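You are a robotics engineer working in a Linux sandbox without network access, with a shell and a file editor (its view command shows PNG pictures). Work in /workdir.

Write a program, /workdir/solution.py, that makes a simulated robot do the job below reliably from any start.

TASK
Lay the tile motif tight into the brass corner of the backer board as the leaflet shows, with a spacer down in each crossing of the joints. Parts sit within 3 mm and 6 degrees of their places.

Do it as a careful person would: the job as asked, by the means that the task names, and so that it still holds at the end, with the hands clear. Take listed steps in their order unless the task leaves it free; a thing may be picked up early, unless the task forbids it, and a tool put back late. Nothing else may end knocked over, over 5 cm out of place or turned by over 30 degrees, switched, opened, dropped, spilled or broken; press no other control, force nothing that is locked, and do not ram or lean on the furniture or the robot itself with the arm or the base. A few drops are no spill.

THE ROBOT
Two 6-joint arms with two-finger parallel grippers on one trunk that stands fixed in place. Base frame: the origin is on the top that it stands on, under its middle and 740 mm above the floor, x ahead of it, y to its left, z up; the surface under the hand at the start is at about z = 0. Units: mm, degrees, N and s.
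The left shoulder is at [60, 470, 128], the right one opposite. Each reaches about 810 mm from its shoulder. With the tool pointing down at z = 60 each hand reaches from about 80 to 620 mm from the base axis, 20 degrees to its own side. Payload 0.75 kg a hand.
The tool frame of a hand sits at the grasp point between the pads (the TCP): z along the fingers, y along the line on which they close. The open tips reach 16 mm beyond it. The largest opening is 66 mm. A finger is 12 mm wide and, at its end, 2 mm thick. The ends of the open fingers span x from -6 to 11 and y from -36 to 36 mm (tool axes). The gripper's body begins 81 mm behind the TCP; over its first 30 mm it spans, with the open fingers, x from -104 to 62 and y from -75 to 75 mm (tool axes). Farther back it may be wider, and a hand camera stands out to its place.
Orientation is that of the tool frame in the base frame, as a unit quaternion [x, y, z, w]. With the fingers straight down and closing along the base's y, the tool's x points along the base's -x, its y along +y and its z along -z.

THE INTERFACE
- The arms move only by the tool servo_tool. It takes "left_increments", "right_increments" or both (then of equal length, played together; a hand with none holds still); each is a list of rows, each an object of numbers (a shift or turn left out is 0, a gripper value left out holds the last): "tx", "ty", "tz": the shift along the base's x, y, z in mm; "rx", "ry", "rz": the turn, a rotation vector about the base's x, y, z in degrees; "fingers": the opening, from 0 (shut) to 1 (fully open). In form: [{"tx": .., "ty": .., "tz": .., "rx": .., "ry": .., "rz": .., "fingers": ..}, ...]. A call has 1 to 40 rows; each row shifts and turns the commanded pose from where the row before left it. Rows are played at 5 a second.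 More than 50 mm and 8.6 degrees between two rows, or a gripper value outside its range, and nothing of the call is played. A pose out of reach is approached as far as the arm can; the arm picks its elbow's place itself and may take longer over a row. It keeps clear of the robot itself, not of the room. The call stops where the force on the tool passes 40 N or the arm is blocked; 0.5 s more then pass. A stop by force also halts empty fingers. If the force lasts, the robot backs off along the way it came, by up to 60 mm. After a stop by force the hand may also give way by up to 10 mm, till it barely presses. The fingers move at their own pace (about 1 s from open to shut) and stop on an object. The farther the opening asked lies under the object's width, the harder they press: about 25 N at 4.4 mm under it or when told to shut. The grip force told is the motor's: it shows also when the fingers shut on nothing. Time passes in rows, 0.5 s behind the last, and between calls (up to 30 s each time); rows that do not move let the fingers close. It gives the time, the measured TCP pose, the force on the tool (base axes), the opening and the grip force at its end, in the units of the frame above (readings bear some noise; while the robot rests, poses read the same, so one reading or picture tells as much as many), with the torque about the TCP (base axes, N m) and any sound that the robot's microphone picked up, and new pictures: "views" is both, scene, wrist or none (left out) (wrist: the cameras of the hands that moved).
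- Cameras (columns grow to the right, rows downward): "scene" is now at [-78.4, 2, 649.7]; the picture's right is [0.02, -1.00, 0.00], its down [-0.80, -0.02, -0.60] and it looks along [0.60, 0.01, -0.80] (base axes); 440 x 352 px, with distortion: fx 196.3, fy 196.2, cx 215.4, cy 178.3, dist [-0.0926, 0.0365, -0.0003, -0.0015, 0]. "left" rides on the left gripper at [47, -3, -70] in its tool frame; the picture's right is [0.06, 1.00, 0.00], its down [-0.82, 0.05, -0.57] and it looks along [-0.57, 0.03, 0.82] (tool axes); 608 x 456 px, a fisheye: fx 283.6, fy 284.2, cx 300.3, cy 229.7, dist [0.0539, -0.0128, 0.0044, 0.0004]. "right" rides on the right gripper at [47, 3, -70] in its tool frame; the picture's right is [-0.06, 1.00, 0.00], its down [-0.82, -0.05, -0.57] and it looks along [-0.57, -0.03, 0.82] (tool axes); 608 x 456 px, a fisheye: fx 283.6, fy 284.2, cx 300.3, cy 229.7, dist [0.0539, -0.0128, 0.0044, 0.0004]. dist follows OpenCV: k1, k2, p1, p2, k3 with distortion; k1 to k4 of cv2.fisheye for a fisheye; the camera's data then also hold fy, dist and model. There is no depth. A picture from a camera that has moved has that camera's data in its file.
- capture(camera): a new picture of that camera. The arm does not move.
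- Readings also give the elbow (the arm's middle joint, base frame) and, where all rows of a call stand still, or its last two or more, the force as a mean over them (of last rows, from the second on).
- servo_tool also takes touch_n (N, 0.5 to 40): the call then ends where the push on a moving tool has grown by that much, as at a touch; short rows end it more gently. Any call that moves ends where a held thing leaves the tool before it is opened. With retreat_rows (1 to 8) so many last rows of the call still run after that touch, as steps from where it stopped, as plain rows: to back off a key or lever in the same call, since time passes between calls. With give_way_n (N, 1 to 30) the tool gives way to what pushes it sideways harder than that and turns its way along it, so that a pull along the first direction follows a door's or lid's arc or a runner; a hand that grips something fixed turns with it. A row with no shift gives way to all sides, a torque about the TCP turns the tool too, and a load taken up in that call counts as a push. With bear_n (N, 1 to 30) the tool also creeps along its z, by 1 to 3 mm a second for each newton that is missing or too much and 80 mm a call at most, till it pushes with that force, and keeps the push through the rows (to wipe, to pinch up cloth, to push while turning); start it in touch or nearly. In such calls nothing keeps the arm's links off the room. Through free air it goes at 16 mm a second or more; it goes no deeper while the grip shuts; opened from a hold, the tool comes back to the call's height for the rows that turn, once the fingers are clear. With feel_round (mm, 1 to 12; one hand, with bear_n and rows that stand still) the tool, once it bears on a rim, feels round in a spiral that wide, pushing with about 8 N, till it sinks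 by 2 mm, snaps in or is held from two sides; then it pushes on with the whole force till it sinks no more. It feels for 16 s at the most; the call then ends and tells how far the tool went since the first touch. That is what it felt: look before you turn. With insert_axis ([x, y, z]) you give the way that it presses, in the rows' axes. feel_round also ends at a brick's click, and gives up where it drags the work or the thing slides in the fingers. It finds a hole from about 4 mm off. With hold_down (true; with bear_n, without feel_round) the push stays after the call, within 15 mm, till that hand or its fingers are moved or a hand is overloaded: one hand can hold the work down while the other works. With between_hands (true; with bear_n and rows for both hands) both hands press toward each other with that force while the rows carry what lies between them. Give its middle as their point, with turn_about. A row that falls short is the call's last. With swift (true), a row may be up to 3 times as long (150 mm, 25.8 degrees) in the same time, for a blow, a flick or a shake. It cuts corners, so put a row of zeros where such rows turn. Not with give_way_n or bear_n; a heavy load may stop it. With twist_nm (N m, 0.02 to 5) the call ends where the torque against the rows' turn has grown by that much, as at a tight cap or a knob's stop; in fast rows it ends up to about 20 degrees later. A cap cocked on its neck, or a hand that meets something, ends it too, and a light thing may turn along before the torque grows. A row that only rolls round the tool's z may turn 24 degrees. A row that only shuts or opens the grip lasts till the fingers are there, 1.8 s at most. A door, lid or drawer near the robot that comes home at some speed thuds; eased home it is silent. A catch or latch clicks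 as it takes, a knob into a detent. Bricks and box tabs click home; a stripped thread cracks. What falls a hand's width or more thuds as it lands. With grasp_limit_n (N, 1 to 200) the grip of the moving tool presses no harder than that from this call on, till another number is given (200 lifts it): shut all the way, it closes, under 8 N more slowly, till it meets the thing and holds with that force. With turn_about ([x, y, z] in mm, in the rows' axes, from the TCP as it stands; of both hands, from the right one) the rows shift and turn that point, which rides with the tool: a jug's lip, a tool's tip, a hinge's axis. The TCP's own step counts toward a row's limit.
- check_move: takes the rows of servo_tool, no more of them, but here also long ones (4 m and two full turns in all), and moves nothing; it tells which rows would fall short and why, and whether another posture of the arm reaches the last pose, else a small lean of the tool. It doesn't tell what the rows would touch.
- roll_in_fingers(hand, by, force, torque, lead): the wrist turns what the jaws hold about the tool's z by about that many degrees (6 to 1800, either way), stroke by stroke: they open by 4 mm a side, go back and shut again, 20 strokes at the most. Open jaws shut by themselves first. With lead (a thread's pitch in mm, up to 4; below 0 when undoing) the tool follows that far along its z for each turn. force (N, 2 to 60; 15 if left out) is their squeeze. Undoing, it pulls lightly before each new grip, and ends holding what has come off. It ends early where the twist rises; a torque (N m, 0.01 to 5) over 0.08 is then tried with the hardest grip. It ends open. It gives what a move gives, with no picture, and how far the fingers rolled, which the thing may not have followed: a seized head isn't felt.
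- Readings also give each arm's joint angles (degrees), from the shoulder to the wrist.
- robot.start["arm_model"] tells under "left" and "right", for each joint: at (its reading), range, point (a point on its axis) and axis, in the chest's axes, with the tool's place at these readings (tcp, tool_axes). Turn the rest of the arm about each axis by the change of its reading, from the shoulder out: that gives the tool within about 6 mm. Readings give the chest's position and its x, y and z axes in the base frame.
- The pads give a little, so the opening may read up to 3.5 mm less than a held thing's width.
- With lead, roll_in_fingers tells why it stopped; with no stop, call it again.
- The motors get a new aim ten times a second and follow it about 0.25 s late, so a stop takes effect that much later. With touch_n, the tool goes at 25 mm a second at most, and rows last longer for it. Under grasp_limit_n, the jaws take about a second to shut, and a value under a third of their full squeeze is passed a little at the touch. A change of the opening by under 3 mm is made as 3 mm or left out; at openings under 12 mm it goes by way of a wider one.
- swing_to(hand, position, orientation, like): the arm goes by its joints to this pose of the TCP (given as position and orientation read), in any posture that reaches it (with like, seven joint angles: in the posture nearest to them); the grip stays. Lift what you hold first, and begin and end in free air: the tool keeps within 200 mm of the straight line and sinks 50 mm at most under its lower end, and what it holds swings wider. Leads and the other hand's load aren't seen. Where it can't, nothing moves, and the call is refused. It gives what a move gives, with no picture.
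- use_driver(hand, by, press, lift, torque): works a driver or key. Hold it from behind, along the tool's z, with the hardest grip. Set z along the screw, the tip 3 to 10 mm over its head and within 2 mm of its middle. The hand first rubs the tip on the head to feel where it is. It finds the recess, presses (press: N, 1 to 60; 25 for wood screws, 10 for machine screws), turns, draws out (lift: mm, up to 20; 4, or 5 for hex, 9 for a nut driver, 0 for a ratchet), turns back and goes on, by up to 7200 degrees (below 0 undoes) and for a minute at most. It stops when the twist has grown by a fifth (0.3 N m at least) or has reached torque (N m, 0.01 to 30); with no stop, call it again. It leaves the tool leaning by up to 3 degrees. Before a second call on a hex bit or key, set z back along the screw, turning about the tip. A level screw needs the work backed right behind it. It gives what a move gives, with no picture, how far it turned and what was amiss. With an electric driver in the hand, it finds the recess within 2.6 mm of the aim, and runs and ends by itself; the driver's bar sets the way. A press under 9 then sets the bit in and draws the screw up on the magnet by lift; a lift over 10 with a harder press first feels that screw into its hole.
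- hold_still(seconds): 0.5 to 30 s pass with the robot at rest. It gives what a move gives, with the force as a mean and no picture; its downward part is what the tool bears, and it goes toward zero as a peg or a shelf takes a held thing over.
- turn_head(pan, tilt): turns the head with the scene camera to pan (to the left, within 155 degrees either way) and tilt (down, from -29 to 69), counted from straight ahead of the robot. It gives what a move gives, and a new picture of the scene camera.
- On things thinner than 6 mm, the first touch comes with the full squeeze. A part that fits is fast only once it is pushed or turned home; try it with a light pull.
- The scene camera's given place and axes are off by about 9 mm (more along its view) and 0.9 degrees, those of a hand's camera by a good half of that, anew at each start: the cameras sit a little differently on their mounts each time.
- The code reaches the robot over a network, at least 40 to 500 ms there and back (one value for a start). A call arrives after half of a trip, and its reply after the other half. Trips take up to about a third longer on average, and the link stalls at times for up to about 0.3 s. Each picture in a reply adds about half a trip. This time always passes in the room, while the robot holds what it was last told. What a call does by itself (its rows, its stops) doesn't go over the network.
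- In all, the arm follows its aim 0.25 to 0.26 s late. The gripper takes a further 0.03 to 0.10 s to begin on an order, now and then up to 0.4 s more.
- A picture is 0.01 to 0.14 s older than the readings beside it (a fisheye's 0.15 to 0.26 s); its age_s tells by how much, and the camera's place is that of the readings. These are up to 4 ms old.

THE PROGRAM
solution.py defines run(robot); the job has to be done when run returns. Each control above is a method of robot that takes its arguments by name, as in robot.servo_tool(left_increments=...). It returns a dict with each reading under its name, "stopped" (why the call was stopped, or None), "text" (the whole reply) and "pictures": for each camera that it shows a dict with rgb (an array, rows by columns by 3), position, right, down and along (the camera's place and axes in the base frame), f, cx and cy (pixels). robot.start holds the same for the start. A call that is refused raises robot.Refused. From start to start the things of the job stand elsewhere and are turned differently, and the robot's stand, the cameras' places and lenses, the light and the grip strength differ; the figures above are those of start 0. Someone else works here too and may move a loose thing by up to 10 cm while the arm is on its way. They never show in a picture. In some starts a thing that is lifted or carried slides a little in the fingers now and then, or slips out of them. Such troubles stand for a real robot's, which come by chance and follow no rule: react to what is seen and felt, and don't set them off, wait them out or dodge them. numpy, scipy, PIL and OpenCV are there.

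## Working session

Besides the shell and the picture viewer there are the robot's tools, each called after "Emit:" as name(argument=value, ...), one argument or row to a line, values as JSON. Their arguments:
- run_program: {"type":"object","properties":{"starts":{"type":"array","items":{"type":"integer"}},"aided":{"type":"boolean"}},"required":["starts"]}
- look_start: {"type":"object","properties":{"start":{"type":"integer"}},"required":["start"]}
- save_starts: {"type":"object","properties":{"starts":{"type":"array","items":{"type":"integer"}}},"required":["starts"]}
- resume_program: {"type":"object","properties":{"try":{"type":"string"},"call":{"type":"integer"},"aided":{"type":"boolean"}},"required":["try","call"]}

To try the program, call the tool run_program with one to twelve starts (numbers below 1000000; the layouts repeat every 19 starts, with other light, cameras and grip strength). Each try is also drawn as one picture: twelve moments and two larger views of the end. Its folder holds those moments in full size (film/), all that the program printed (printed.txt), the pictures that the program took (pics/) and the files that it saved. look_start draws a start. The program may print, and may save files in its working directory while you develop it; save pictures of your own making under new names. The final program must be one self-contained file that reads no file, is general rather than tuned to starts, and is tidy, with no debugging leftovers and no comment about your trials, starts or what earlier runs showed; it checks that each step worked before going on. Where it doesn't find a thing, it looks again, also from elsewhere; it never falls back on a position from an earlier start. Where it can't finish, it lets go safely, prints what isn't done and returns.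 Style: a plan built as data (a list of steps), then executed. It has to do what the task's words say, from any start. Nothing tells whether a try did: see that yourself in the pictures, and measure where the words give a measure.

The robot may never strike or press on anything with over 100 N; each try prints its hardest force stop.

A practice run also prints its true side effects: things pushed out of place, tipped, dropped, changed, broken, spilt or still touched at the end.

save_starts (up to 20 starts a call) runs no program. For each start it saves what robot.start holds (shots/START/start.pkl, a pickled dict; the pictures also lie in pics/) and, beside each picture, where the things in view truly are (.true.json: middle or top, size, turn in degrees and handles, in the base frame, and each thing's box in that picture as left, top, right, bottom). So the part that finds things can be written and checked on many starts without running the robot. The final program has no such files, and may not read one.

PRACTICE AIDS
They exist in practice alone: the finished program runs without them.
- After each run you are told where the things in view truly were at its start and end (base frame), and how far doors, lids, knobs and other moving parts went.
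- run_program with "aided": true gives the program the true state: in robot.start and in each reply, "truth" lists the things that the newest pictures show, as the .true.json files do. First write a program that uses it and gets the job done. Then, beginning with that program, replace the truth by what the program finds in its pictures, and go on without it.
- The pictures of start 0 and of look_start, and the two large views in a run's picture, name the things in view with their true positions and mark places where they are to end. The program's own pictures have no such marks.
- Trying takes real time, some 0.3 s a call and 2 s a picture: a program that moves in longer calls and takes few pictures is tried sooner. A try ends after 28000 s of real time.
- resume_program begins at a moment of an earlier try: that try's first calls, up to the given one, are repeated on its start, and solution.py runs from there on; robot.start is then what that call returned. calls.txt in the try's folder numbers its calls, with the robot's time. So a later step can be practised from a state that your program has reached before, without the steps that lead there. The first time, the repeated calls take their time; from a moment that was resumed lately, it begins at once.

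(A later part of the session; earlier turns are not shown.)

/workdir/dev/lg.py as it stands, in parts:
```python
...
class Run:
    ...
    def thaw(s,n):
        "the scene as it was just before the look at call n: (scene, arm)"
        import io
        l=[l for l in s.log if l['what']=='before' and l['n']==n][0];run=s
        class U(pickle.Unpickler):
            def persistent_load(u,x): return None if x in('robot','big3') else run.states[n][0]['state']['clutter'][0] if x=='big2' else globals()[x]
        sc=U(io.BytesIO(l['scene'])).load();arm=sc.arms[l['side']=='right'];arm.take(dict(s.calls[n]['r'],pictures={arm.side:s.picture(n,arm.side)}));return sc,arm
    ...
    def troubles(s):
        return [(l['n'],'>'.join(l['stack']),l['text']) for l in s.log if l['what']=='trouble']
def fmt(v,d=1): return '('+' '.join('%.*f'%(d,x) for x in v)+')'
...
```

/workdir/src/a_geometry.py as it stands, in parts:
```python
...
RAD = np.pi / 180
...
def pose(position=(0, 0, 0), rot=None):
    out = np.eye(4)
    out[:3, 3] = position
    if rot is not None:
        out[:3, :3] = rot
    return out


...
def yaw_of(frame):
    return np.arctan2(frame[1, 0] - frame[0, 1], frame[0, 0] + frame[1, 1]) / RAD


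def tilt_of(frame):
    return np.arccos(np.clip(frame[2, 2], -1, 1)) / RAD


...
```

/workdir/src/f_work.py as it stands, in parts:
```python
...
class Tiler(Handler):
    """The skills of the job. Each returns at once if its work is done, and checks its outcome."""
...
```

Emit:
run_program(
  starts=[11,13,14,15,16,17,18,0,2,3,7,9],
  aided=true,
)

```text
start 11: the program ran to its end; ended at 512 s after 189 calls; force stops 0; side effects: none; picture: runs/010_start11/film.png
truly, at the start (base frame, mm): backer board middle [314.0, 18.0, 18.0], turned -89.0 degrees; corner tile middle [221.0, 352.0, 17.0], turned 83.0 degrees; plain tile middle [386.0, 209.0, 17.0], turned -55.0 degrees; corner tile middle [342.0, 415.0, 16.0], turned 53.0 degrees; plain tile middle [305.0, 250.0, 17.0], turned -90.0 degrees; plain tile middle [150.0, 332.0, 14.0], turned -96.0 degrees; plain tile middle [230.0, -145.0, 29.0], turned -90.0 degrees; corner tile middle [234.0, 203.0, 17.0], turned -115.0 degrees; plain tile middle [230.0, -305.0, 29.0], turned -90.0 degrees; corner tile middle [230.0, -225.0, 29.0], turned 0.0 degrees; tile spacer middle [332.0, -175.0, 29.0], turned -90.0 degrees; tile spacer middle [332.0, -275.0, 29.0], turned -90.0 degrees; tile spacer middle [412.0, -175.0, 29.0], turned -90.0 degrees; tile spacer middle [358.0, -392.0, 10.0], turned -176.0 degrees; spacer parts board middle [300.0, -225.0, 12.0], turned -90.0 degrees; tile parts board middle [300.0, 295.0, 6.0], turned -90.0 degrees
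truly, at the end (base frame, mm): backer board middle [314.0, 18.0, 18.0], turned -89.0 degrees; corner tile middle [221.0, 352.0, 17.0], turned 83.0 degrees; plain tile middle [367.0, 18.0, 31.0], turned -179.0 degrees; corner tile middle [366.0, 72.0, 31.0], turned -89.0 degrees; plain tile middle [314.0, 71.0, 31.0], turned 91.0 degrees; plain tile middle [150.0, 332.0, 14.0], turned -96.0 degrees; plain tile middle [230.0, -145.0, 29.0], turned -90.0 degrees; corner tile middle [234.0, 203.0, 17.0], turned -115.0 degrees; plain tile middle [230.0, -305.0, 29.0], turned -90.0 degrees; corner tile middle [368.0, -36.0, 31.0], turned -179.0 degrees; tile spacer middle [332.0, -175.0, 29.0], turned -90.0 degrees; tile spacer middle [332.0, -275.0, 29.0], turned -90.0 degrees; tile spacer middle [412.0, -175.0, 29.0], turned -90.0 degrees; tile spacer middle [358.0, -392.0, 10.0], turned -176.0 degrees; tile parts board middle [300.0, 295.0, 6.0], turned -90.0 degrees; spacer parts board middle [300.0, -225.0, 12.0], turned -90.0 degrees
lay the teal tile in row 1, column 2: the left arm stopped short: stopped in row 6 (left hand): the held thing left the tool; the commanded pose is now the measured one
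lay the yellow tile in row 2, column 2: the left arm stopped short: out of reach
lay the yellow tile in row 2, column 2: the left arm stopped short: out of reach
lay the yellow tile in row 2, column 2: the left arm stopped short: out of reach
lay the yellow tile in row 2, column 2: the left arm stopped short: out of reach
lay the yellow tile in row 2, column 2: the left arm stopped short: out of reach
Not done: lay the yellow tile in row 2, column 2; lay the blue tile in row 2, column 3; lay the corner tile in row 3, column 1; lay the teal tile in row 3, column 2; lay the corner tile in row 3, column 3; set spacer 1; set spacer 2; set spacer 3; set spacer 4; close up the joints; check the motif

start 13: the program ran to its end; ended at 930 s after 414 calls; force stops 0; side effects: none; picture: runs/010_start13/film.png
truly, at the start (base frame, mm): backer board middle [340.0, 85.0, 18.0], turned -90.0 degrees; corner tile middle [452.0, 270.0, 17.0], turned 43.0 degrees; plain tile middle [467.0, 389.0, 17.0], turned -159.0 degrees; corner tile middle [356.0, 334.0, 17.0], turned -154.0 degrees; plain tile middle [348.0, 250.0, 17.0], turned -113.0 degrees; plain tile middle [295.0, 440.0, 17.0], turned 77.0 degrees; plain tile middle [214.0, -131.0, 29.0], turned -86.0 degrees; corner tile middle [227.0, 307.0, 17.0], turned 72.0 degrees; plain tile middle [225.0, -290.0, 29.0], turned -86.0 degrees; corner tile middle [219.0, -210.0, 29.0], turned 4.0 degrees; tile spacer middle [317.0, -153.0, 29.0], turned -86.0 degrees; tile spacer middle [324.0, -253.0, 29.0], turned -86.0 degrees; tile spacer middle [445.0, -156.0, 13.0], turned -51.0 degrees; tile spacer middle [404.0, -248.0, 29.0], turned -86.0 degrees; spacer parts board middle [289.0, -205.0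, 12.0], turned -86.0 degrees; tile parts board middle [354.0, 353.0, 6.0], turned -92.0 degrees
truly, at the end (base frame, mm): backer board middle [340.0, 85.0, 18.0], turned -90.0 degrees; corner tile middle [393.0, 138.0, 31.0], turned -90.0 degrees; plain tile middle [393.0, 86.0, 31.0], turned 90.0 degrees; corner tile middle [287.0, 138.0, 31.0], turned 0.0 degrees; plain tile middle [340.0, 138.0, 31.0], turned 0.0 degrees; plain tile middle [340.0, 85.0, 31.0], turned -90.0 degrees; plain tile middle [340.0, 32.0, 31.0], turned -90.0 degrees; corner tile middle [393.0, 32.0, 31.0], turned -180.0 degrees; plain tile middle [287.0, 85.0, 31.0], turned 179.0 degrees; corner tile middle [287.0, 32.0, 31.0], turned 90.0 degrees; tile spacer middle [313.0, 112.0, 41.0], turned -180.0 degrees; tile spacer middle [313.0, 58.0, 41.0], turned -180.0 degrees; tile spacer middle [367.0, 112.0, 41.0], turned 0.0 degrees; tile spacer middle [366.0, 59.0, 41.0], turned -180.0 degrees; tile parts board middle [355.0, 353.0, 6.0], turned -92.0 degrees; spacer parts board middle [288.0, -206.0, 12.0], turned -86.0 degrees
lay the yellow tile in row 2, column 2: the left arm stopped short: stopped in row 6 (left hand): the held thing left the tool; the commanded pose is now the measured one
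lay the teal tile in row 3, column 2: a teal part is not where it was
lay the teal tile in row 3, column 2: a teal part is not where it was
lay the teal tile in row 3, column 2: the right arm stopped short: stopped in row 5 (right hand): the held thing left the tool; the commanded pose is now the measured one
lay the teal tile in row 3, column 2: a teal part is not where it was
The motif is laid and its spacers are set.

start 14: the program ran to its end; ended at 700 s after 337 calls; force stops 0; side effects: none; picture: runs/010_start14/film.png
truly, at the start (base frame, mm): backer board middle [340.0, -15.0, 18.0], turned -90.0 degrees; corner tile middle [422.0, 142.0, 17.0], turned -37.0 degrees; plain tile middle [421.0, 273.0, 17.0], turned 8.0 degrees; corner tile middle [286.0, 370.0, 14.0], turned -88.0 degrees; plain tile middle [377.0, 365.0, 16.0], turned -58.0 degrees; plain tile middle [199.0, 338.0, 13.0], turned 91.0 degrees; plain tile middle [280.0, -195.0, 29.0], turned -90.0 degrees; corner tile middle [277.0, 263.0, 17.0], turned 66.0 degrees; plain tile middle [280.0, -355.0, 29.0], turned -90.0 degrees; corner tile middle [280.0, -275.0, 29.0], turned 0.0 degrees; tile spacer middle [382.0, -225.0, 29.0], turned -90.0 degrees; tile spacer middle [382.0, -325.0, 29.0], turned -90.0 degrees; tile spacer middle [462.0, -225.0, 29.0], turned -90.0 degrees; tile spacer middle [470.0, -405.0, 12.0], turned -39.0 degrees; spacer parts board middle [350.0, -275.0, 12.0], turned -90.0 degrees; tile parts board middle [350.0, 245.0, 6.0], turned -90.0 degrees
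truly, at the end (base frame, mm): backer board middle [340.0, -15.0, 18.0], turned -90.0 degrees; corner tile middle [286.0, 38.0, 31.0], turned 0.0 degrees; plain tile middle [286.0, -15.0, 31.0], turned 1.0 degrees; corner tile middle [287.0, -67.0, 31.0], turned 90.0 degrees; plain tile middle [340.0, 38.0, 31.0], turned 0.0 degrees; plain tile middle [340.0, -14.0, 31.0], turned -180.0 degrees; plain tile middle [340.0, -69.0, 31.0], turned -179.0 degrees; corner tile middle [393.0, 38.0, 31.0], turned -90.0 degrees; plain tile middle [393.0, -14.0, 31.0], turned 0.0 degrees; corner tile middle [393.0, -67.0, 31.0], turned -180.0 degrees; tile spacer middle [313.0, 12.0, 41.0], turned 0.0 degrees; tile spacer middle [366.0, 12.0, 41.0], turned 90.0 degrees; tile spacer middle [313.0, -41.0, 41.0], turned -90.0 degrees; tile spacer middle [366.0, -41.0, 41.0], turned -179.0 degrees; spacer parts board middle [350.0, -275.0, 12.0], turned -90.0 degrees; tile parts board middle [350.0, 245.0, 6.0], turned -90.0 degrees
truly, parts that move: cabinet jack release button slides from 0 (shut) to 3 (open) mm: -0 at the start, -0 to -0 on the way, -0 at the end
The motif is laid and its spacers are set.

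start 15: the program ran to its end; ended at 900 s after 399 calls; force stops 0; side effects: none; picture: runs/010_start15/film.png
truly, at the start (base frame, mm): backer board middle [240.0, -23.0, 18.0], turned -91.0 degrees; corner tile middle [412.0, 171.0, 17.0], turned -46.0 degrees; plain tile middle [404.0, 366.0, 17.0], turned 43.0 degrees; corner tile middle [309.0, 340.0, 17.0], turned 83.0 degrees; plain tile middle [313.0, 229.0, 17.0], turned -52.0 degrees; plain tile middle [228.0, 335.0, 17.0], turned -179.0 degrees; plain tile middle [280.0, -195.0, 29.0], turned -90.0 degrees; corner tile middle [210.0, 156.0, 17.0], turned -117.0 degrees; plain tile middle [280.0, -355.0, 29.0], turned -90.0 degrees; corner tile middle [280.0, -275.0, 29.0], turned 0.0 degrees; tile spacer middle [382.0, -225.0, 29.0], turned -90.0 degrees; tile spacer middle [386.0, -438.0, 10.0], turned 168.0 degrees; tile spacer middle [462.0, -225.0, 29.0], turned -90.0 degrees; tile spacer middle [462.0, -325.0, 29.0], turned -90.0 degrees; tile parts board middle [307.0, 254.0, 6.0], turned -89.0 degrees; spacer parts board middle [350.0, -275.0, 12.0], turned -90.0 degrees
truly, at the end (base frame, mm): backer board middle [240.0, -23.0, 18.0], turned -91.0 degrees; corner tile middle [295.0, 29.0, 31.0], turned -91.0 degrees; plain tile middle [187.0, -23.0, 31.0], turned -90.0 degrees; corner tile middle [188.0, 30.0, 31.0], turned -1.0 degrees; plain tile middle [241.0, 30.0, 31.0], turned -91.0 degrees; plain tile middle [241.0, -23.0, 31.0], turned 178.0 degrees; plain tile middle [239.0, -76.0, 31.0], turned -2.0 degrees; corner tile middle [187.0, -75.0, 31.0], turned 89.0 degrees; plain tile middle [293.0, -25.0, 31.0], turned 178.0 degrees; corner tile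 middle [293.0, -77.0, 31.0], turned 179.0 degrees; tile spacer middle [268.0, 2.0, 41.0], turned -1.0 degrees; tile spacer middle [214.0, -49.0, 41.0], turned -91.0 degrees; tile spacer middle [214.0, 4.0, 41.0], turned -91.0 degrees; tile spacer middle [266.0, -51.0, 41.0], turned 88.0 degrees; spacer parts board middle [349.0, -276.0, 12.0], turned -90.0 degrees; tile parts board middle [307.0, 254.0, 6.0], turned -89.0 degrees
truly, parts that move: cabinet jack lifting plate slides from 0 (shut) to 200 (open) mm: -0 at the start, -0 to -0 on the way, -0 at the end; cabinet jack release button slides from 0 (shut) to 3 (open) mm: -0 at the start, -0 to -0 on the way, -0 at the end
set spacer 4: a spacer does not go into its crossing
The motif is laid and its spacers are set.

start 16: the program ran to its end; ended at 849 s after 351 calls; force stops 0; side effects: none; picture: runs/010_start16/film.png
truly, at the start (base frame, mm): backer board middle [348.0, -20.0, 18.0], turned -93.0 degrees; corner tile middle [409.0, 157.0, 17.0], turned 67.0 degrees; plain tile middle [375.0, 363.0, 17.0], turned 81.0 degrees; corner tile middle [447.0, 321.0, 17.0], turned -134.0 degrees; plain tile middle [336.0, 207.0, 17.0], turned -94.0 degrees; plain tile middle [249.0, 348.0, 17.0], turned 8.0 degrees; plain tile middle [260.0, -210.0, 29.0], turned -95.0 degrees; corner tile middle [240.0, 191.0, 17.0], turned -138.0 degrees; plain tile middle [246.0, -370.0, 29.0], turned -95.0 degrees; corner tile middle [253.0, -290.0, 29.0], turned -5.0 degrees; tile spacer middle [359.0, -249.0, 29.0], turned -95.0 degrees; tile spacer middle [350.0, -349.0, 29.0], turned -95.0 degrees; tile spacer middle [439.0, -257.0, 29.0], turned -95.0 degrees; tile spacer middle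 [430.0, -356.0, 29.0], turned -95.0 degrees; spacer parts board middle [323.0, -296.0, 12.0], turned -95.0 degrees; tile parts board middle [334.0, 252.0, 6.0], turned -94.0 degrees
truly, at the end (base frame, mm): backer board middle [348.0, -20.0, 18.0], turned -93.0 degrees; corner tile middle [404.0, 30.0, 31.0], turned -93.0 degrees; plain tile middle [294.0, -18.0, 31.0], turned 178.0 degrees; corner tile middle [292.0, -70.0, 31.0], turned 87.0 degrees; plain tile middle [351.0, 33.0, 31.0], turned 177.0 degrees; plain tile middle [348.0, -20.0, 31.0], turned 87.0 degrees; plain tile middle [345.0, -74.0, 31.0], turned 87.0 degrees; corner tile middle [297.0, 35.0, 31.0], turned -3.0 degrees; plain tile middle [401.0, -23.0, 31.0], turned 87.0 degrees; corner tile middle [398.0, -76.0, 31.0], turned 177.0 degrees; tile spacer middle [376.0, 5.0, 41.0], turned -3.0 degrees; tile spacer middle [373.0, -48.0, 41.0], turned -1.0 degrees; tile spacer middle [320.0, -45.0, 41.0], turned 87.0 degrees; tile spacer middle [323.0, 8.0, 41.0], turned 177.0 degrees; spacer parts board middle [322.0, -297.0, 12.0], turned -95.0 degrees; tile parts board middle [334.0, 252.0, 6.0], turned -94.0 degrees
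truly, parts that move: cabinet jack release button slides from 0 (shut) to 3 (open) mm: -0 at the start, -0 to -0 on the way, -0 at the end; cabinet jack lifting plate slides from 0 (shut) to 200 (open) mm: -0 at the start, -0 to -0 on the way, -0 at the end
The motif is laid and its spacers are set.

start 17: the program ran to its end; ended at 427 s after 180 calls; force stops 0; side effects: none; picture: runs/010_start17/film.png
truly, at the start (base frame, mm): backer board middle [372.0, -21.0, 18.0], turned -93.0 degrees; corner tile middle [238.0, 207.0, 17.0], turned 79.0 degrees; plain tile middle [369.0, 355.0, 15.0], turned -73.0 degrees; corner tile middle [389.0, 261.0, 17.0], turned 2.0 degrees; plain tile middle [310.0, 201.0, 17.0], turned 153.0 degrees; plain tile middle [412.0, 167.0, 17.0], turned 83.0 degrees; plain tile middle [265.0, -186.0, 29.0], turned -90.0 degrees; corner tile middle [244.0, 365.0, 15.0], turned -136.0 degrees; plain tile middle [265.0, -346.0, 29.0], turned -90.0 degrees; corner tile middle [265.0, -266.0, 29.0], turned 0.0 degrees; tile spacer middle [499.0, -369.0, 10.0], turned -109.0 degrees; tile spacer middle [367.0, -316.0, 29.0], turned -90.0 degrees; tile spacer middle [447.0, -216.0, 29.0], turned -90.0 degrees; tile spacer middle [442.0, -396.0, 13.0], turned -157.0 degrees; spacer parts board middle [335.0, -266.0, 12.0], turned -90.0 degrees; tile parts board middle [322.0, 235.0, 6.0], turned -94.0 degrees
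truly, at the end (base frame, mm): backer board middle [372.0, -21.0, 18.0], turned -93.0 degrees; corner tile middle [238.0, 207.0, 17.0], turned 79.0 degrees; plain tile middle [426.0, -23.0, 31.0], turned 87.0 degrees; corner tile middle [428.0, 30.0, 31.0], turned -93.0 degrees; plain tile middle [374.0, 32.0, 31.0], turned 177.0 degrees; plain tile middle [372.0, -21.0, 31.0], turned -3.0 degrees; plain tile middle [265.0, -186.0, 29.0], turned -90.0 degrees; corner tile middle [244.0, 365.0, 15.0], turned -136.0 degrees; plain tile middle [265.0, -346.0, 29.0], turned -90.0 degrees; corner tile middle [423.0, -77.0, 31.0], turned 178.0 degrees; tile spacer middle [499.0, -369.0, 10.0], turned -109.0 degrees; tile spacer middle [367.0, -316.0, 29.0], turned -90.0 degrees; tile spacer middle [447.0, -216.0, 29.0], turned -90.0 degrees; tile spacer middle [442.0, -396.0, 13.0], turned -157.0 degrees; spacer parts board middle [335.0, -266.0, 12.0], turned -90.0 degrees; tile parts board middle [322.0, 236.0, 6.0], turned -94.0 degrees
truly, parts that move: cabinet jack release button slides from 0 (shut) to 3 (open) mm: -0 at the start, -0 to -0 on the way, -0 at the end
lay the blue tile in row 2, column 3: no hand can take a blue tile
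lay the blue tile in row 2, column 3: no hand can take a blue tile
lay the blue tile in row 2, column 3: no hand can take a blue tile
lay the blue tile in row 2, column 3: no hand can take a blue tile
lay the blue tile in row 2, column 3: no hand can take a blue tile
Not done: lay the blue tile in row 2, column 3; lay the corner tile in row 3, column 1; lay the teal tile in row 3, column 2; lay the corner tile in row 3, column 3; set spacer 1; set spacer 2; set spacer 3; set spacer 4; close up the joints; check the motif

start 18: the program ran to its end; ended at 1899 s after 576 calls; force stops 0; side effects: none; picture: runs/010_start18/film.png
truly, at the start (base frame, mm): backer board middle [303.0, 76.0, 18.0], turned -176.0 degrees; corner tile middle [383.0, 248.0, 17.0], turned -172.0 degrees; plain tile middle [370.0, 443.0, 17.0], turned 170.0 degrees; corner tile middle [262.0, 458.0, 17.0], turned -57.0 degrees; plain tile middle [238.0, 369.0, 17.0], turned 7.0 degrees; plain tile middle [455.0, 471.0, 14.0], turned -65.0 degrees; plain tile middle [192.0, -138.0, 29.0], turned -82.0 degrees; corner tile middle [239.0, 294.0, 17.0], turned 64.0 degrees; plain tile middle [215.0, -296.0, 29.0], turned -82.0 degrees; corner tile middle [204.0, -217.0, 29.0], turned 8.0 degrees; tile spacer middle [297.0, -153.0, 29.0], turned -82.0 degrees; tile spacer middle [312.0, -252.0, 29.0], turned -82.0 degrees; tile spacer middle [377.0, -141.0, 29.0], turned -82.0 degrees; tile spacer middle [504.0, -254.0, 10.0], turned -80.0 degrees; spacer parts board middle [273.0, -207.0, 12.0], turned -82.0 degrees; tile parts board middle [350.0, 345.0, 6.0], turned -90.0 degrees
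truly, at the end (base frame, mm): backer board middle [303.0, 76.0, 18.0], turned -176.0 degrees; corner tile middle [360.0, 27.0, 31.0], turned -176.0 degrees; plain tile middle [299.0, 130.0, 31.0], turned 4.0 degrees; corner tile middle [245.0, 126.0, 31.0], turned 4.0 degrees; plain tile middle [355.0, 77.0, 31.0], turned -85.0 degrees; plain tile middle [303.0, 77.0, 31.0], turned -86.0 degrees; plain tile middle [249.0, 72.0, 31.0], turned -86.0 degrees; corner tile middle [353.0, 134.0, 31.0], turned -86.0 degrees; plain tile middle [308.0, 23.0, 31.0], turned -176.0 degrees; corner tile middle [253.0, 19.0, 31.0], turned 94.0 degrees; tile spacer middle [354.0, 274.0, 24.0], turned -166.0 degrees; tile spacer middle [312.0, -252.0, 29.0], turned -82.0 degrees; tile spacer middle [251.0, 269.0, 25.0], turned -25.0 degrees; tile spacer middle [504.0, -254.0, 10.0], turned -80.0 degrees; tile parts board middle [350.0, 345.0, 6.0], turned -90.0 degrees; spacer parts board middle [273.0, -207.0, 12.0], turned -82.0 degrees
set spacer 1: a spacer does not go into its crossing
set spacer 1: a spacer does not go into its crossing
set spacer 1: a spacer does not go into its crossing
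set spacer 1: a spacer does not go into its crossing
lay the blue tile in row 2, column 1: no blue part is to be seen
lay the blue tile in row 2, column 1: no hand can take a blue tile
lay the blue tile in row 2, column 1: no blue part is to be seen
lay the blue tile in row 2, column 1: no blue part is to be seen
lay the blue tile in row 2, column 1: no blue part is to be seen
Not done: set spacer 1; set spacer 2; set spacer 3; set spacer 4; close up the joints; check the motif

start 0: the program ran to its end; ended at 776 s after 346 calls; force stops 0; side effects: none; picture: runs/010_start0/film.png
truly, at the start (base frame, mm): backer board middle [302.0, -24.0, 18.0], turned -179.0 degrees; corner tile middle [386.0, 141.0, 16.0], turned 89.0 degrees; plain tile middle [458.0, 307.0, 17.0], turned -79.0 degrees; corner tile middle [377.0, 323.0, 17.0], turned -71.0 degrees; plain tile middle [463.0, 181.0, 17.0], turned 0.0 degrees; plain tile middle [221.0, 225.0, 17.0], turned 34.0 degrees; plain tile middle [264.0, -191.0, 29.0], turned -89.0 degrees; corner tile middle [224.0, 369.0, 17.0], turned 86.0 degrees; plain tile middle [266.0, -351.0, 29.0], turned -89.0 degrees; corner tile middle [265.0, -271.0, 29.0], turned 1.0 degrees; tile spacer middle [367.0, -219.0, 29.0], turned -89.0 degrees; tile spacer middle [408.0, -398.0, 13.0], turned -128.0 degrees; tile spacer middle [489.0, -240.0, 13.0], turned -134.0 degrees; tile spacer middle [448.0, -318.0, 29.0], turned -89.0 degrees; spacer parts board middle [335.0, -270.0, 12.0], turned -89.0 degrees; tile parts board middle [332.0, 258.0, 6.0], turned -90.0 degrees
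truly, at the end (base frame, mm): backer board middle [302.0, -24.0, 18.0], turned -179.0 degrees; corner tile middle [249.0, -79.0, 31.0], turned 91.0 degrees; plain tile middle [301.0, 30.0, 31.0], turned -178.0 degrees; corner tile middle [354.0, 31.0, 31.0], turned -89.0 degrees; plain tile middle [248.0, -25.0, 31.0], turned -179.0 degrees; plain tile middle [302.0, -23.0, 31.0], turned -89.0 degrees; plain tile middle [355.0, -23.0, 31.0], turned -89.0 degrees; corner tile middle [247.0, 29.0, 31.0], turned 1.0 degrees; plain tile middle [303.0, -78.0, 31.0], turned -179.0 degrees; corner tile middle [356.0, -77.0, 31.0], turned -179.0 degrees; tile spacer middle [328.0, 4.0, 41.0], turned -89.0 degrees; tile spacer middle [329.0, -51.0, 41.0], turned -89.0 degrees; tile spacer middle [275.0, -52.0, 41.0], turned 90.0 degrees; spacer parts board middle [335.0, -270.0, 12.0], turned -89.0 degrees; tile parts board middle [332.0, 258.0, 6.0], turned -90.0 degrees; cabinet jack release button middle [200.0, 714.0, 85.0], slid to -0.0 (shut 0.0, open 3.0)
truly, parts that move: cabinet jack release button slides from 0 (shut) to 3 (open) mm: -0 at the start, -0 to -0 on the way, -0 at the end; cabinet jack lifting plate slides from 0 (shut) to 200 (open) mm: -0 at the start, -0 to -0 on the way, -0 at the end
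lay the blue tile in row 2, column 3: the left arm stopped short: stopped in row 6 (left hand): the held thing left the tool; the commanded pose is now the measured one
set spacer 4: no hand can right a spacer
set spacer 4: no hand can right a spacer
set spacer 4: no hand can right a spacer
set spacer 4: no hand can right a spacer
set spacer 4: no hand can right a spacer
Not done: set spacer 4; close up the joints; check the motif

start 2: the program ran to its end; ended at 753 s after 348 calls; force stops 0; side effects: none; picture: runs/010_start2/film.png
truly, at the start (base frame, mm): backer board middle [340.0, -15.0, 18.0], turned -90.0 degrees; corner tile middle [440.0, 200.0, 17.0], turned -90.0 degrees; plain tile middle [457.0, 275.0, 17.0], turned 123.0 degrees; corner tile middle [262.0, 371.0, 14.0], turned -43.0 degrees; plain tile middle [319.0, 168.0, 17.0], turned -132.0 degrees; plain tile middle [248.0, 268.0, 17.0], turned 150.0 degrees; plain tile middle [218.0, -266.0, 29.0], turned -72.0 degrees; corner tile middle [220.0, 143.0, 17.0], turned -51.0 degrees; plain tile middle [266.0, -418.0, 29.0], turned -72.0 degrees; corner tile middle [242.0, -342.0, 29.0], turned 18.0 degrees; tile spacer middle [324.0, -263.0, 29.0], turned -72.0 degrees; tile spacer middle [355.0, -359.0, 29.0], turned -72.0 degrees; tile spacer middle [401.0, -239.0, 29.0], turned -72.0 degrees; tile spacer middle [472.0, -424.0, 13.0], turned -50.0 degrees; spacer parts board middle [309.0, -321.0, 12.0], turned -72.0 degrees; tile parts board middle [350.0, 245.0, 6.0], turned -90.0 degrees
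truly, at the end (base frame, mm): backer board middle [340.0, -15.0, 18.0], turned -90.0 degrees; corner tile middle [393.0, 38.0, 31.0], turned -90.0 degrees; plain tile middle [287.0, -15.0, 31.0], turned 1.0 degrees; corner tile middle [287.0, -68.0, 31.0], turned 90.0 degrees; plain tile middle [340.0, 38.0, 31.0], turned 90.0 degrees; plain tile middle [340.0, -15.0, 31.0], turned -90.0 degrees; plain tile middle [340.0, -68.0, 31.0], turned 90.0 degrees; corner tile middle [287.0, 38.0, 31.0], turned 0.0 degrees; plain tile middle [393.0, -15.0, 31.0], turned 180.0 degrees; corner tile middle [393.0, -68.0, 31.0], turned -180.0 degrees; tile spacer middle [313.0, 11.0, 41.0], turned 90.0 degrees; tile spacer middle [314.0, -41.0, 41.0], turned 0.0 degrees; tile spacer middle [367.0, -41.0, 41.0], turned 0.0 degrees; tile spacer middle [366.0, 12.0, 41.0], turned 91.0 degrees; spacer parts board middle [309.0, -321.0, 12.0], turned -72.0 degrees; tile parts board middle [350.0, 245.0, 6.0], turned -90.0 degrees
truly, parts that move: cabinet jack release button slides from 0 (shut) to 3 (open) mm: -0 at the start, -0 to -0 on the way, -0 at the end
set spacer 2: a spacer is not down in its crossing
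The motif is laid and its spacers are set.

start 3: the program ran to its end; ended at 866 s after 377 calls; force stops 0; side effects: none; picture: runs/010_start3/film.png
truly, at the start (base frame, mm): backer board middle [306.0, 43.0, 18.0], turned -95.0 degrees; corner tile middle [384.0, 272.0, 17.0], turned 21.0 degrees; plain tile middle [389.0, 420.0, 14.0], turned 177.0 degrees; corner tile middle [295.0, 385.0, 17.0], turned 101.0 degrees; plain tile middle [228.0, 233.0, 17.0], turned -102.0 degrees; plain tile middle [153.0, 268.0, 15.0], turned -170.0 degrees; plain tile middle [217.0, -146.0, 29.0], turned -88.0 degrees; corner tile middle [375.0, 347.0, 17.0], turned 2.0 degrees; plain tile middle [222.0, -305.0, 29.0], turned -88.0 degrees; corner tile middle [219.0, -226.0, 29.0], turned 2.0 degrees; tile spacer middle [320.0, -172.0, 29.0], turned -88.0 degrees; tile spacer middle [323.0, -272.0, 29.0], turned -88.0 degrees; tile spacer middle [400.0, -170.0, 29.0], turned -88.0 degrees; tile spacer middle [403.0, -270.0, 29.0], turned -88.0 degrees; spacer parts board middle [289.0, -223.0, 12.0], turned -88.0 degrees; tile parts board middle [300.0, 295.0, 6.0], turned -90.0 degrees
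truly, at the end (base frame, mm): backer board middle [306.0, 43.0, 18.0], turned -95.0 degrees; corner tile middle [257.0, 100.0, 31.0], turned -5.0 degrees; plain tile middle [359.0, 38.0, 31.0], turned 85.0 degrees; corner tile middle [363.0, 92.0, 31.0], turned -95.0 degrees; plain tile middle [309.0, 96.0, 31.0], turned 85.0 degrees; plain tile middle [306.0, 42.0, 31.0], turned 86.0 degrees; plain tile middle [302.0, -10.0, 31.0], turned 86.0 degrees; corner tile middle [248.0, -6.0, 31.0], turned 85.0 degrees; plain tile middle [253.0, 47.0, 31.0], turned 85.0 degrees; corner tile middle [354.0, -14.0, 31.0], turned 175.0 degrees; tile spacer middle [334.0, 67.0, 41.0], turned -2.0 degrees; tile spacer middle [330.0, 14.0, 41.0], turned -4.0 degrees; tile spacer middle [277.0, 18.0, 41.0], turned -6.0 degrees; tile spacer middle [281.0, 72.0, 41.0], turned -5.0 degrees; tile parts board middle [300.0, 295.0, 6.0], turned -90.0 degrees; spacer parts board middle [289.0, -224.0, 12.0], turned -88.0 degrees
lay the corner tile in row 1, column 3: a corner part is not where it was
set spacer 4: a spacer part is not where it was
set spacer 4: a spacer part is not where it was
The motif is laid and its spacers are set.

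start 7: the program ran to its end; ended at 750 s after 313 calls; force stops 0; side effects: none; picture: runs/010_start7/film.png
truly, at the start (base frame, mm): backer board middle [369.0, -18.0, 18.0], turned -89.0 degrees; corner tile middle [421.0, 372.0, 14.0], turned -158.0 degrees; plain tile middle [425.0, 277.0, 17.0], turned -73.0 degrees; corner tile middle [325.0, 309.0, 17.0], turned -10.0 degrees; plain tile middle [355.0, 200.0, 17.0], turned -90.0 degrees; plain tile middle [219.0, 351.0, 17.0], turned -49.0 degrees; plain tile middle [255.0, -227.0, 29.0], turned -85.0 degrees; corner tile middle [250.0, 224.0, 17.0], turned -92.0 degrees; plain tile middle [268.0, -387.0, 29.0], turned -85.0 degrees; corner tile middle [262.0, -307.0, 29.0], turned 5.0 degrees; tile spacer middle [359.0, -249.0, 29.0], turned -85.0 degrees; tile spacer middle [367.0, -348.0, 29.0], turned -85.0 degrees; tile spacer middle [479.0, -220.0, 13.0], turned 67.0 degrees; tile spacer middle [447.0, -341.0, 29.0], turned -85.0 degrees; tile parts board middle [350.0, 245.0, 6.0], turned -90.0 degrees; spacer parts board middle [331.0, -301.0, 12.0], turned -85.0 degrees
truly, at the end (base frame, mm): backer board middle [369.0, -18.0, 18.0], turned -89.0 degrees; corner tile middle [316.0, -73.0, 31.0], turned 91.0 degrees; plain tile middle [315.0, -19.0, 31.0], turned -179.0 degrees; corner tile middle [421.0, 36.0, 31.0], turned -89.0 degrees; plain tile middle [368.0, 35.0, 31.0], turned -89.0 degrees; plain tile middle [369.0, -18.0, 31.0], turned 91.0 degrees; plain tile middle [370.0, -73.0, 31.0], turned 1.0 degrees; corner tile middle [313.0, 34.0, 31.0], turned 1.0 degrees; plain tile middle [422.0, -18.0, 31.0], turned 91.0 degrees; corner tile middle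 [424.0, -72.0, 31.0], turned -179.0 degrees; tile spacer middle [395.0, 9.0, 41.0], turned 91.0 degrees; tile spacer middle [341.0, 8.0, 41.0], turned 2.0 degrees; tile spacer middle [479.0, -220.0, 13.0], turned 67.0 degrees; tile spacer middle [396.0, -46.0, 41.0], turned 2.0 degrees; spacer parts board middle [332.0, -301.0, 12.0], turned -85.0 degrees; tile parts board middle [350.0, 245.0, 6.0], turned -90.0 degrees
truly, parts that move: cabinet jack release button slides from 0 (shut) to 3 (open) mm: -0 at the start, -0 to -0 on the way, -0 at the end
lay the blue tile in row 2, column 3: a blue part is not where it was
set spacer 4: no hand can right a spacer
set spacer 4: no hand can right a spacer
set spacer 4: no hand can right a spacer
set spacer 4: no hand can right a spacer
set spacer 4: no hand can right a spacer
Not done: set spacer 4; close up the joints; check the motif

start 9: the program ran to its end; ended at 780 s after 331 calls; force stops 0; side effects: none; picture: runs/010_start9/film.png
truly, at the start (base frame, mm): backer board middle [286.0, 28.0, 18.0], turned -94.0 degrees; corner tile middle [387.0, 232.0, 17.0], turned 82.0 degrees; plain tile middle [314.0, 418.0, 15.0], turned -36.0 degrees; corner tile middle [286.0, 327.0, 17.0], turned -178.0 degrees; plain tile middle [301.0, 224.0, 17.0], turned 91.0 degrees; plain tile middle [168.0, 317.0, 17.0], turned -101.0 degrees; plain tile middle [230.0, -145.0, 29.0], turned -90.0 degrees; corner tile middle [203.0, 197.0, 17.0], turned -35.0 degrees; plain tile middle [230.0, -305.0, 29.0], turned -90.0 degrees; corner tile middle [230.0, -225.0, 29.0], turned 0.0 degrees; tile spacer middle [164.0, -353.0, 13.0], turned 105.0 degrees; tile spacer middle [467.0, -212.0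, 10.0], turned 89.0 degrees; tile spacer middle [307.0, -356.0, 13.0], turned 38.0 degrees; tile spacer middle [453.0, -336.0, 12.0], turned -75.0 degrees; spacer parts board middle [300.0, -225.0, 12.0], turned -90.0 degrees; orange t-shirt middle [574.0, 9.0, 50.0], its own corners (two of the hem, then the upper outer ends) [[673.0, -34.0, 6.0], [640.0, -16.0, 5.0], [670.0, 49.0, 35.0], [670.0, 34.0, 8.0]], the middle of its top edge [515.0, 30.0, 82.0], 13% lying open
truly, at the end (base frame, mm): backer board middle [286.0, 28.0, 18.0], turned -94.0 degrees; corner tile middle [236.0, 85.0, 31.0], turned -5.0 degrees; plain tile middle [339.0, 24.0, 31.0], turned -4.0 degrees; corner tile middle [228.0, -20.0, 31.0], turned 86.0 degrees; plain tile middle [289.0, 81.0, 31.0], turned -4.0 degrees; plain tile middle [285.0, 27.0, 31.0], turned 86.0 degrees; plain tile middle [282.0, -27.0, 31.0], turned -4.0 degrees; corner tile middle [343.0, 77.0, 31.0], turned -94.0 degrees; plain tile middle [232.0, 31.0, 31.0], turned 86.0 degrees; corner tile middle [335.0, -31.0, 31.0], turned 176.0 degrees; tile spacer middle [164.0, -353.0, 13.0], turned 104.0 degrees; tile spacer middle [467.0, -212.0, 10.0], turned 89.0 degrees; tile spacer middle [314.0, 52.0, 41.0], turned 175.0 degrees; tile spacer middle [310.0, -1.0, 41.0], turned -94.0 degrees; tile parts board middle [299.0, 297.0, 6.0], turned -90.0 degrees; spacer parts board middle [300.0, -225.0, 12.0], turned -90.0 degrees
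set spacer 2: the right arm stopped short: stopped in row 16 (right hand): the arm was blocked (arm near the robot's body); the commanded pose is now the measured one
set spacer 2: the right arm stopped short: out of reach
set spacer 3: the right arm stopped short: out of reach
set spacer 3: the right arm stopped short: out of reach
set spacer 3: the right arm stopped short: out of reach
set spacer 3: the right arm stopped short: out of reach
set spacer 3: the right arm stopped short: out of reach
Not done: set spacer 3; set spacer 4; close up the joints; check the motif
```

```bash
cd /workdir; python3 dev/lg.py tb 010 | cut -c1-150 | awk '{k=$1" "$3" "$4" "$5; if(c[k]++<2) print}'; python3 - <<'E'
exec(open('/workdir/dev/lg.py').read().split('if __name__')[0])
for run in('010:11','010:9'):
  R=Run(run)
  for n,st,t in R.troubles()[:3]:
    if 'reach' in t or 'blocked' in t:
        l=R.calls[n];k=[k for k in l['kw'] if 'incr' in k][0];d=k.split('_')[0];r=l['r'];p=R.calls[n-1]['r']
        print(run,n,len(l['kw'][k]),[x for x in r['text'].split('\n') if 'reach' in x or 'blocked' in x],'\n from',p[d+'_position'],p[d+'_joint angles'],'\n to',r[d+'_position'],r[d+'_joint angles'],r[d+'_elbow'])
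        print(np.round(np.array(p[d+'_position'])+np.cumsum([[x['tx'],x['ty'],x['tz']] for x in l['kw'][k]],0)[::3]).tolist())
E
```

```text
0 153 lay_tile (1, 2)>place_tile (1, 2)>carry>travel>cruise the left arm stopped short: stopped in row 6 (left hand): the held thing left the tool; th
0 305 set_spacer (1, 1)>fetch_spacer (1, 1) no hand can right a spacer
0 315 set_spacer (1, 1)>fetch_spacer (1, 1) no hand can right a spacer
11 37 lay_tile (0, 1)>place_tile (0, 1)>take_tile>close_on the left arm stopped short: stopped in row 6 (left hand): the held thing left the tool; the
11 138 lay_tile (1, 1)>place_tile (1, 1)>take_tile the left arm stopped short: out of reach
11 150 lay_tile (1, 1)>place_tile (1, 1)>take_tile>travel>cruise the left arm stopped short: out of reach
13 120 lay_tile (1, 1)>place_tile (1, 1)>take_tile>close_on the left arm stopped short: stopped in row 6 (left hand): the held thing left the tool; th
13 218 lay_tile (2, 1)>place_tile (2, 1)>take_tile>find_again a teal part is not where it was
13 231 lay_tile (2, 1)>place_tile (2, 1)>take_tile>find_again a teal part is not where it was
15 327 set_spacer (1, 1)>sink a spacer does not go into its crossing
17 138 lay_tile (1, 2)>place_tile (1, 2) no hand can take a blue tile
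17 149 lay_tile (1, 2)>place_tile (1, 2) no hand can take a blue tile
18 288 set_spacer (0, 0)>sink a spacer does not go into its crossing
18 335 set_spacer (0, 0)>sink a spacer does not go into its crossing
18 479 lay_tile (1, 0)>place_tile (1, 0)>choose_tile (1, 0)>at_hand no blue part is to be seen
18 503 lay_tile (1, 0)>place_tile (1, 0) no hand can take a blue tile
2 261 set_spacer (0, 1) a spacer is not down in its crossing
3 60 lay_tile (0, 2)>place_tile (0, 2)>take_tile>find_again a corner part is not where it was
3 296 set_spacer (1, 1)>fetch_spacer (1, 1)>take_spacer>find_again a spacer part is not where it was
3 308 set_spacer (1, 1)>fetch_spacer (1, 1)>take_spacer>find_again a spacer part is not where it was
7 138 lay_tile (1, 2)>place_tile (1, 2)>take_tile>find_again a blue part is not where it was
7 273 set_spacer (1, 1)>fetch_spacer (1, 1) no hand can right a spacer
7 282 set_spacer (1, 1)>fetch_spacer (1, 1) no hand can right a spacer
9 251 set_spacer (0, 1)>fetch_spacer (0, 1)>take_spacer>travel>cruise the right arm stopped short: stopped in row 16 (right hand): the arm was blocked
9 262 set_spacer (0, 1)>fetch_spacer (0, 1)>take_spacer>travel>cruise the right arm stopped short: out of reach
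9 285 set_spacer (1, 0)>fetch_spacer (1, 0)>take_spacer the right arm stopped short: out of reach
9 297 set_spacer (1, 0)>fetch_spacer (1, 0)>take_spacer>travel>cruise the right arm stopped short: out of reach
010:11 138 5 ["left hand out of reach, approached as far as the arm can: row 1 (row 1: the arm would meet the robot's body; short by 10.0 mm and 1.0 degrees)"] 
 from [139.8, 337.4, 68.2] [71.7, -30.2, 0.0, 150.8, -11.1, 62.2, 68.8] 
 to [139.9, 335.8, 68.1] [71.7, -30.2, 0.0, 150.8, -11.1, 61.7, 68.9] [28.9, 565.1, 416.9]
[[143.0, 339.0, 58.0], [151.0, 339.0, 38.0]]
010:11 150 13 ["left hand out of reach, approached as far as the arm can: row 10 (row 10: the arm would meet the robot's body; short by 3.0 mm and 1.0 degrees)"] 
 from [438.5, 306.3, 176.3] [23.8, 11.9, 0.0, 84.4, -0.7, 85.4, 21.8] 
 to [143.9, 336.4, 70.1] [69.7, -30.7, 0.0, 150.5, -10.6, 61.8, 67.3] [25.1, 566.0, 415.9]
[[438.0, 307.0, 181.0], [337.0, 316.0, 145.0], [238.0, 326.0, 104.0], [138.0, 335.0, 66.0], [138.0, 335.0, 66.0]]
010:9 251 17 ["stopped in row 16 (right hand): the arm was blocked (arm near the robot's body); the commanded pose is now the measured one"] 
 from [312.8, 43.4, 80.3] [69.9, 26.9, 0.0, 89.8, -35.2, 32.2, 58.7] 
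 to [178.3, -359.8, 80.7] [26.0, -29.1, 0.0, 148.0, 15.0, 66.0, 82.2] [-24.9, -511.0, 419.1]
[[313.0, 43.0, 88.0], [280.0, -57.0, 74.0], [248.0, -152.0, 68.0], [215.0, -246.0, 63.0], [183.0, -341.0, 61.0], [173.0, -372.0, 28.0]]
010:9 262 10 ["right hand out of reach, approached as far as the arm can: row 7 (row 7: the arm would meet the robot's body; short by 32.0 mm and 10.0 degrees)"] 
 from [269.9, -437.7, 201.8] [7.0, -27.6, 0.0, 121.4, 1.9, 86.5, 10.5] 
 to [189.8, -379.2, 88.7] [18.8, -35.0, 0.0, 149.4, 14.1, 65.5, 67.4] [-56.0, -510.3, 408.0]
[[271.0, -439.0, 199.0], [226.0, -402.0, 133.0], [176.0, -367.0, 59.0], [176.0, -367.0, 59.0]]
010:9 285 5 ["right hand out of reach, approached as far as the arm can: row 1 (row 1: the arm would meet the robot's body; short by 6.0 mm and 2.0 degrees)"] 
 from [171.0, -361.1, 61.6] [33.1, -29.2, 0.0, 151.5, 10.2, 60.1, 93.4] 
 to [170.7, -361.3, 60.9] [33.1, -29.1, 0.0, 151.6, 10.2, 60.0, 93.4] [-18.9, -520.9, 419.0]
[[171.0, -361.0, 55.0], [171.0, -362.0, 42.0]]
```

```bash
cd /workdir && cat > dev/u6.py <<'E'
exec(open('/workdir/dev/s1.py').read().split('\nif __name__')[0])
def tiler_at(R,n):
    "Tiler with the scene as after the last state at or before call n"
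    m=max(k for k in R.states if k<=n and R.states[k][0]['what']=='look')
    nxt=[l['n'] for l in R.log if l['what']=='before' and l['n']>m]
    sc,arm=R.thaw(nxt[0] if nxt else m)
    T=Tiler.__new__(Tiler);T.scene=sc;T.backer=sc.backer;T.arms=sc.arms;T.closed_up=set();return T
def things(sc):
    for t in sc.things: print('  ',t.kind,t.slot,'loose' if t.parent is None else 'laid' if t.parent is sc.backer else 'held',fmt(t.position,0),'t%.0f'%tilt_of(t.pose),'y%.0f'%yaw_of(t.pose),'az%.0f'%(np.arctan2(t.pose[1,2],t.pose[0,2])/RAD),'m%.2f'%t.match,'%d/%d'%(t.seen,t.expected))
if __name__=='__main__':
    for a in sys.argv[1:]:
        run,n=a.split('@');T=tiler_at(Run(run),int(n));print(a);things(T.scene)
E
python3 dev/u6.py 010:17@138 010:0@315 010:7@282 | grep -v laid; python3 dev/lg.py tr 010:17 100 138 | cut -c1-150 | grep tip
```

```text
010:17@138
   blue None loose (259 -179 32) t5 y2 az-142 m1.00 53/53
   teal None loose (262 -336 32) t5 y-1 az-22 m1.00 53/53
   spacer None loose (435 -379 9) t44 y-69 az-112 m0.90 17/18
   spacer None loose (360 -306 31) t0 y-129 az16 m0.93 25/25
   spacer None loose (439 -210 31) t1 y-128 az24 m0.94 23/23
   spacer None loose (489 -360 13) t117 y12 az15 m0.90 19/19
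   corner None loose (239 205 22) t0 y79 az117 m0.98 61/62
   corner None loose (244 364 19) t17 y-135 az85 m0.97 57/59
010:0@315
   spacer None loose (488 -243 12) t117 y-175 az125 m0.86 22/27
010:7@282
   spacer None loose (468 -226 13) t115 y176 az85 m0.88 17/18
102 l cruise r10 o66.1 g0 F(0 -1 2) tip(-49.7 -4.2 52.8) B73/143 bl/b(-47.3 -0.9 36.0) y0.2 t0.0 112/120
103 l push_tile r6 o66.1 g0 F(2 -4 2) tip(-49.7 -4.7 38.5) B70/114 bl/b(-47.2 -1.0 36.0) y0.3 t0.0 117/126
104 l push_tile r2 o43.2 g0 F(3 -4 2) tip(-49.2 -5.0 37.8) B51/84 bl/b(-53.3 -1.4 36.0) y-0.0 t0.0 81/99
107 l cruise r10 o66.1 g0 F(1 -2 3) tip(-54.6 1.5 46.8) B96/96 bl/b(-53.4 -1.1 36.0) y0.0 t0.0 99/133
109 l push_tile r5 o66.1 g0 F(2 -2 1) tip(-53.0 1.4 39.5) B93/93 bl/b(-53.3 -1.0 36.0) y0.1 t0.0 99/139
110 l push_tile r2 o56.0 g0 F(2 -3 1) tip(-53.2 0.8 37.7) B85/85 bl/b(-53.4 -0.9 36.0) y-0.0 t0.0 96/131
112 l push_tile r2 o55.1 g0 F(-0 1 1) tip(-53.8 1.0 36.8) B84/85 bl/b(-53.3 -0.6 36.0) y0.1 t0.0 98/132
114 l push_tile r5 o61.0 g0 F(1 -0 -4) tip(-54.3 1.1 59.0) B84/85 bl/b(-53.3 -0.6 36.0) y0.1 t0.0 98/132
115 l cruise r12 o66.1 g0 F(6 -6 -1) tip(-188.0 29.2 61.4) B45/50 ye/l(-190.3 31.7 21.4) y-3.8 t2.6 101/104
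116 l take_tile r5 o66.1 g0 F(1 -1 2) tip(-191.0 31.8 27.4) B22/23 ye/l(-190.1 30.9 21.4) y-3.7 t0.1 98/135
119 l close_on r6 o49.0 g27 F(1 -0 -4) tip(-190.6 29.8 42.7) B36/40 ye/l(-190.4 30.3 49.8) y-3.9 t0.5 6/127
120 l cruise r10 o49.0 g28 F(-6 9 -3) tip(3.3 -7.1 58.8) B75/82 ye/l(4.8 -6.8 65.1) y-0.5 t0.6 8/125
121 l lower r6 o49.0 g27 F(3 -4 2) tip(0.2 -8.8 40.6) B62/67 ye/l(2.7 -8.4 46.6) y-0.3 t1.8 37/122
122 l lower r3 o49.0 g27 F(6 -10 -1) tip(-0.8 -8.0 44.3) B67/71 ye/l(1.6 -7.7 50.4) y-0.1 t0.2 98/112
123 l lower r5 o49.0 g27 F(5 -6 -0) tip(-0.0 -7.0 31.7) B44/59 ye/l(2.2 -6.8 37.9) y0.1 t1.3 100/112
124 l lower r3 o49.0 g27 F(2 -4 -1) tip(0.3 -6.8 31.8) B43/58 ye/l(2.5 -6.6 38.0) y0.1 t1.4 100/112
125 l lower r3 o49.0 g26 F(5 -6 -0) tip(0.8 -6.4 31.8) B43/58 ye/l(3.0 -6.2 38.0) y-0.1 t1.6 104/113
126 l lower r3 o49.0 g28 F(-7 8 0) tip(-0.5 -7.7 29.1) B41/56 ye/l(1.9 -7.4 35.2) y-0.3 t0.1 101/112
128 l let_go r8 o54.0 g0 F(-4 4 -3) tip(-1.8 -8.2 48.1) B69/75 ye/l(0.3 -7.7 35.7) y-0.1 t0.2 99/124
129 l cruise r6 o66.1 g0 F(2 -2 1) tip(-2.0 -5.1 44.8) B77/86 ye/b(0.0 -7.7 36.0) y-0.1 t0.0 112/130
131 l push_tile r6 o66.1 g0 F(2 -1 1) tip(-2.0 -5.6 38.4) B66/80 ye/b(-0.0 -7.7 36.0) y-0.1 t0.0 93/135
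132 l push_tile r2 o41.9 g0 F(2 -2 0) tip(-1.4 -6.5 38.3) B56/70 ye/b(0.2 -1.7 36.0) y0.6 t0.0 78/104
134 l push_tile r2 o40.0 g0 F(2 -3 1) tip(-1.0 -7.2 37.0) B49/68 ye/b(0.2 -1.4 36.0) y0.6 t0.0 71/104
136 l push_tile r2 o38.0 g0 F(0 1 0) tip(-0.6 -7.5 36.7) B47/67 ye/b(0.2 -0.4 36.0) y0.5 t0.0 66/104
138 l push_tile r5 o43.9 g0 F(1 -1 -4) tip(-2.0 -7.2 57.3) B47/67 ye/b(0.2 -0.4 36.0) y0.5 t0.0 66/104
```

```bash
cd /workdir && python3 dev/lg.py tr 010:0 304 315 | cut -c1-150 | grep tip;  python3 dev/lg.py tr 010:7 272 282 | cut -c1-150 | grep tip; python3 dev/lg.py im 010:0@308,309 010:7@276,277
```

```text
304 r cruise r18 o35.6 g0 F(1 -0 3) tip(-180.1 228.3 46.6) B21/54 sp/l(-178.0 216.8 9.1) y25.0 t43.0 22/27 m0.86
305 r cruise r23 o35.6 g0 F(1 0 2) tip(-182.3 239.7 40.0) B55/89 sp/l(-180.2 218.3 12.0) y3.7 t117.3 22/27 m0.86
307 r cruise r13 o65.7 g0 F(-2 -4 -1) tip(25.3 29.5 161.8) B216/216 sp/b(27.1 26.7 36.3) y-0.0 t0.6 22/52 m0.72
308 r cruise r11 o65.7 g0 F(3 3 2) tip(103.7 258.5 162.7) B67/85 co/b(54.0 53.1 36.0) y-0.3 t0.0 42/51
309 r cruise r8 o65.7 g0 F(-5 -2 -1) tip(-14.6 271.1 163.8) B162/167 sp/l(-180.9 218.4 12.0) y3.9 t117.3 22/27 m0.86
310 r cruise r8 o65.7 g0 F(-5 -2 -1) tip(-126.2 272.9 163.7) B71/71 sp/l(-181.8 217.9 12.0) y4.0 t117.3 22/27 m0.86
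312 l cruise r17 o66.1 g0 F(-5 10 -4) tip(21.4 -29.6 162.8) B222/225 te/b(0.3 -54.4 36.0) y0.3 t0.0 51/51
313 l cruise r13 o66.1 g0 F(4 -4 2) tip(89.6 -319.9 164.0) B37/37 co/b(53.5 -54.4 36.0) y-0.2 t0.0 40/48
314 l cruise r8 o66.1 g0 F(-6 3 -2) tip(-30.2 -325.2 164.1) B75/77 co/b(-53.4 -54.7 36.0) y-0.2 t0.0 33/41
315 l cruise r8 o66.1 g0 F(-7 2 -3) tip(-137.8 -326.5 163.2) B30/30 co/b(-53.4 -54.7 36.0) y-0.2 t0.0 0/0
273 r let_go r8 o21.6 g0 F(0 1 -4) tip(-25.5 -24.2 67.5) B86/120 sp/b(-26.2 -27.4 36.4) y-0.0 t0.4 21/54 m0.80
274 r cruise r8 o65.7 g0 F(-0 -1 -4) tip(28.3 -23.2 166.8) B208/218 bl/b(55.0 -0.8 36.0) y-0.5 t0.0 47/49
275 r cruise r12 o65.7 g0 F(3 5 2) tip(269.5 -159.6 164.3) B13/54 co/b(54.2 -54.3 36.0) y0.2 t0.0 9/11
276 r cruise r8 o65.7 g0 F(-5 -4 -3) tip(281.4 -39.9 164.8) B41/52 sp/l(209.1 102.3 12.6) y-5.1 t115.2 17/18 m0.88
277 r cruise r8 o65.7 g0 F(-7 -2 -3) tip(283.6 69.1 166.4) B83/84 sp/l(209.1 102.7 12.6) y-5.2 t115.2 17/18 m0.88
279 l cruise r16 o65.7 g0 F(-7 11 -4) tip(-62.3 -20.6 162.6) B196/197 bl/b(-53.3 -0.1 36.0) y-0.0 t0.0 44/46
280 l cruise r12 o65.7 g0 F(5 -5 2) tip(-309.1 -149.8 162.5) B27/37 co/b(-53.0 -54.6 36.0) y-0.0 t0.0 8/12
281 l cruise r8 o65.7 g0 F(-5 2 -2) tip(-319.9 -31.5 163.8) B88/91 co/b(-52.8 -54.6 36.0) y-0.0 t0.0 20/22
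282 l cruise r8 o65.7 g0 F(-8 2 -3) tip(-317.4 78.8 161.7) B63/71 co/b(-52.9 53.4 36.0) y-0.1 t0.0 17/18
```

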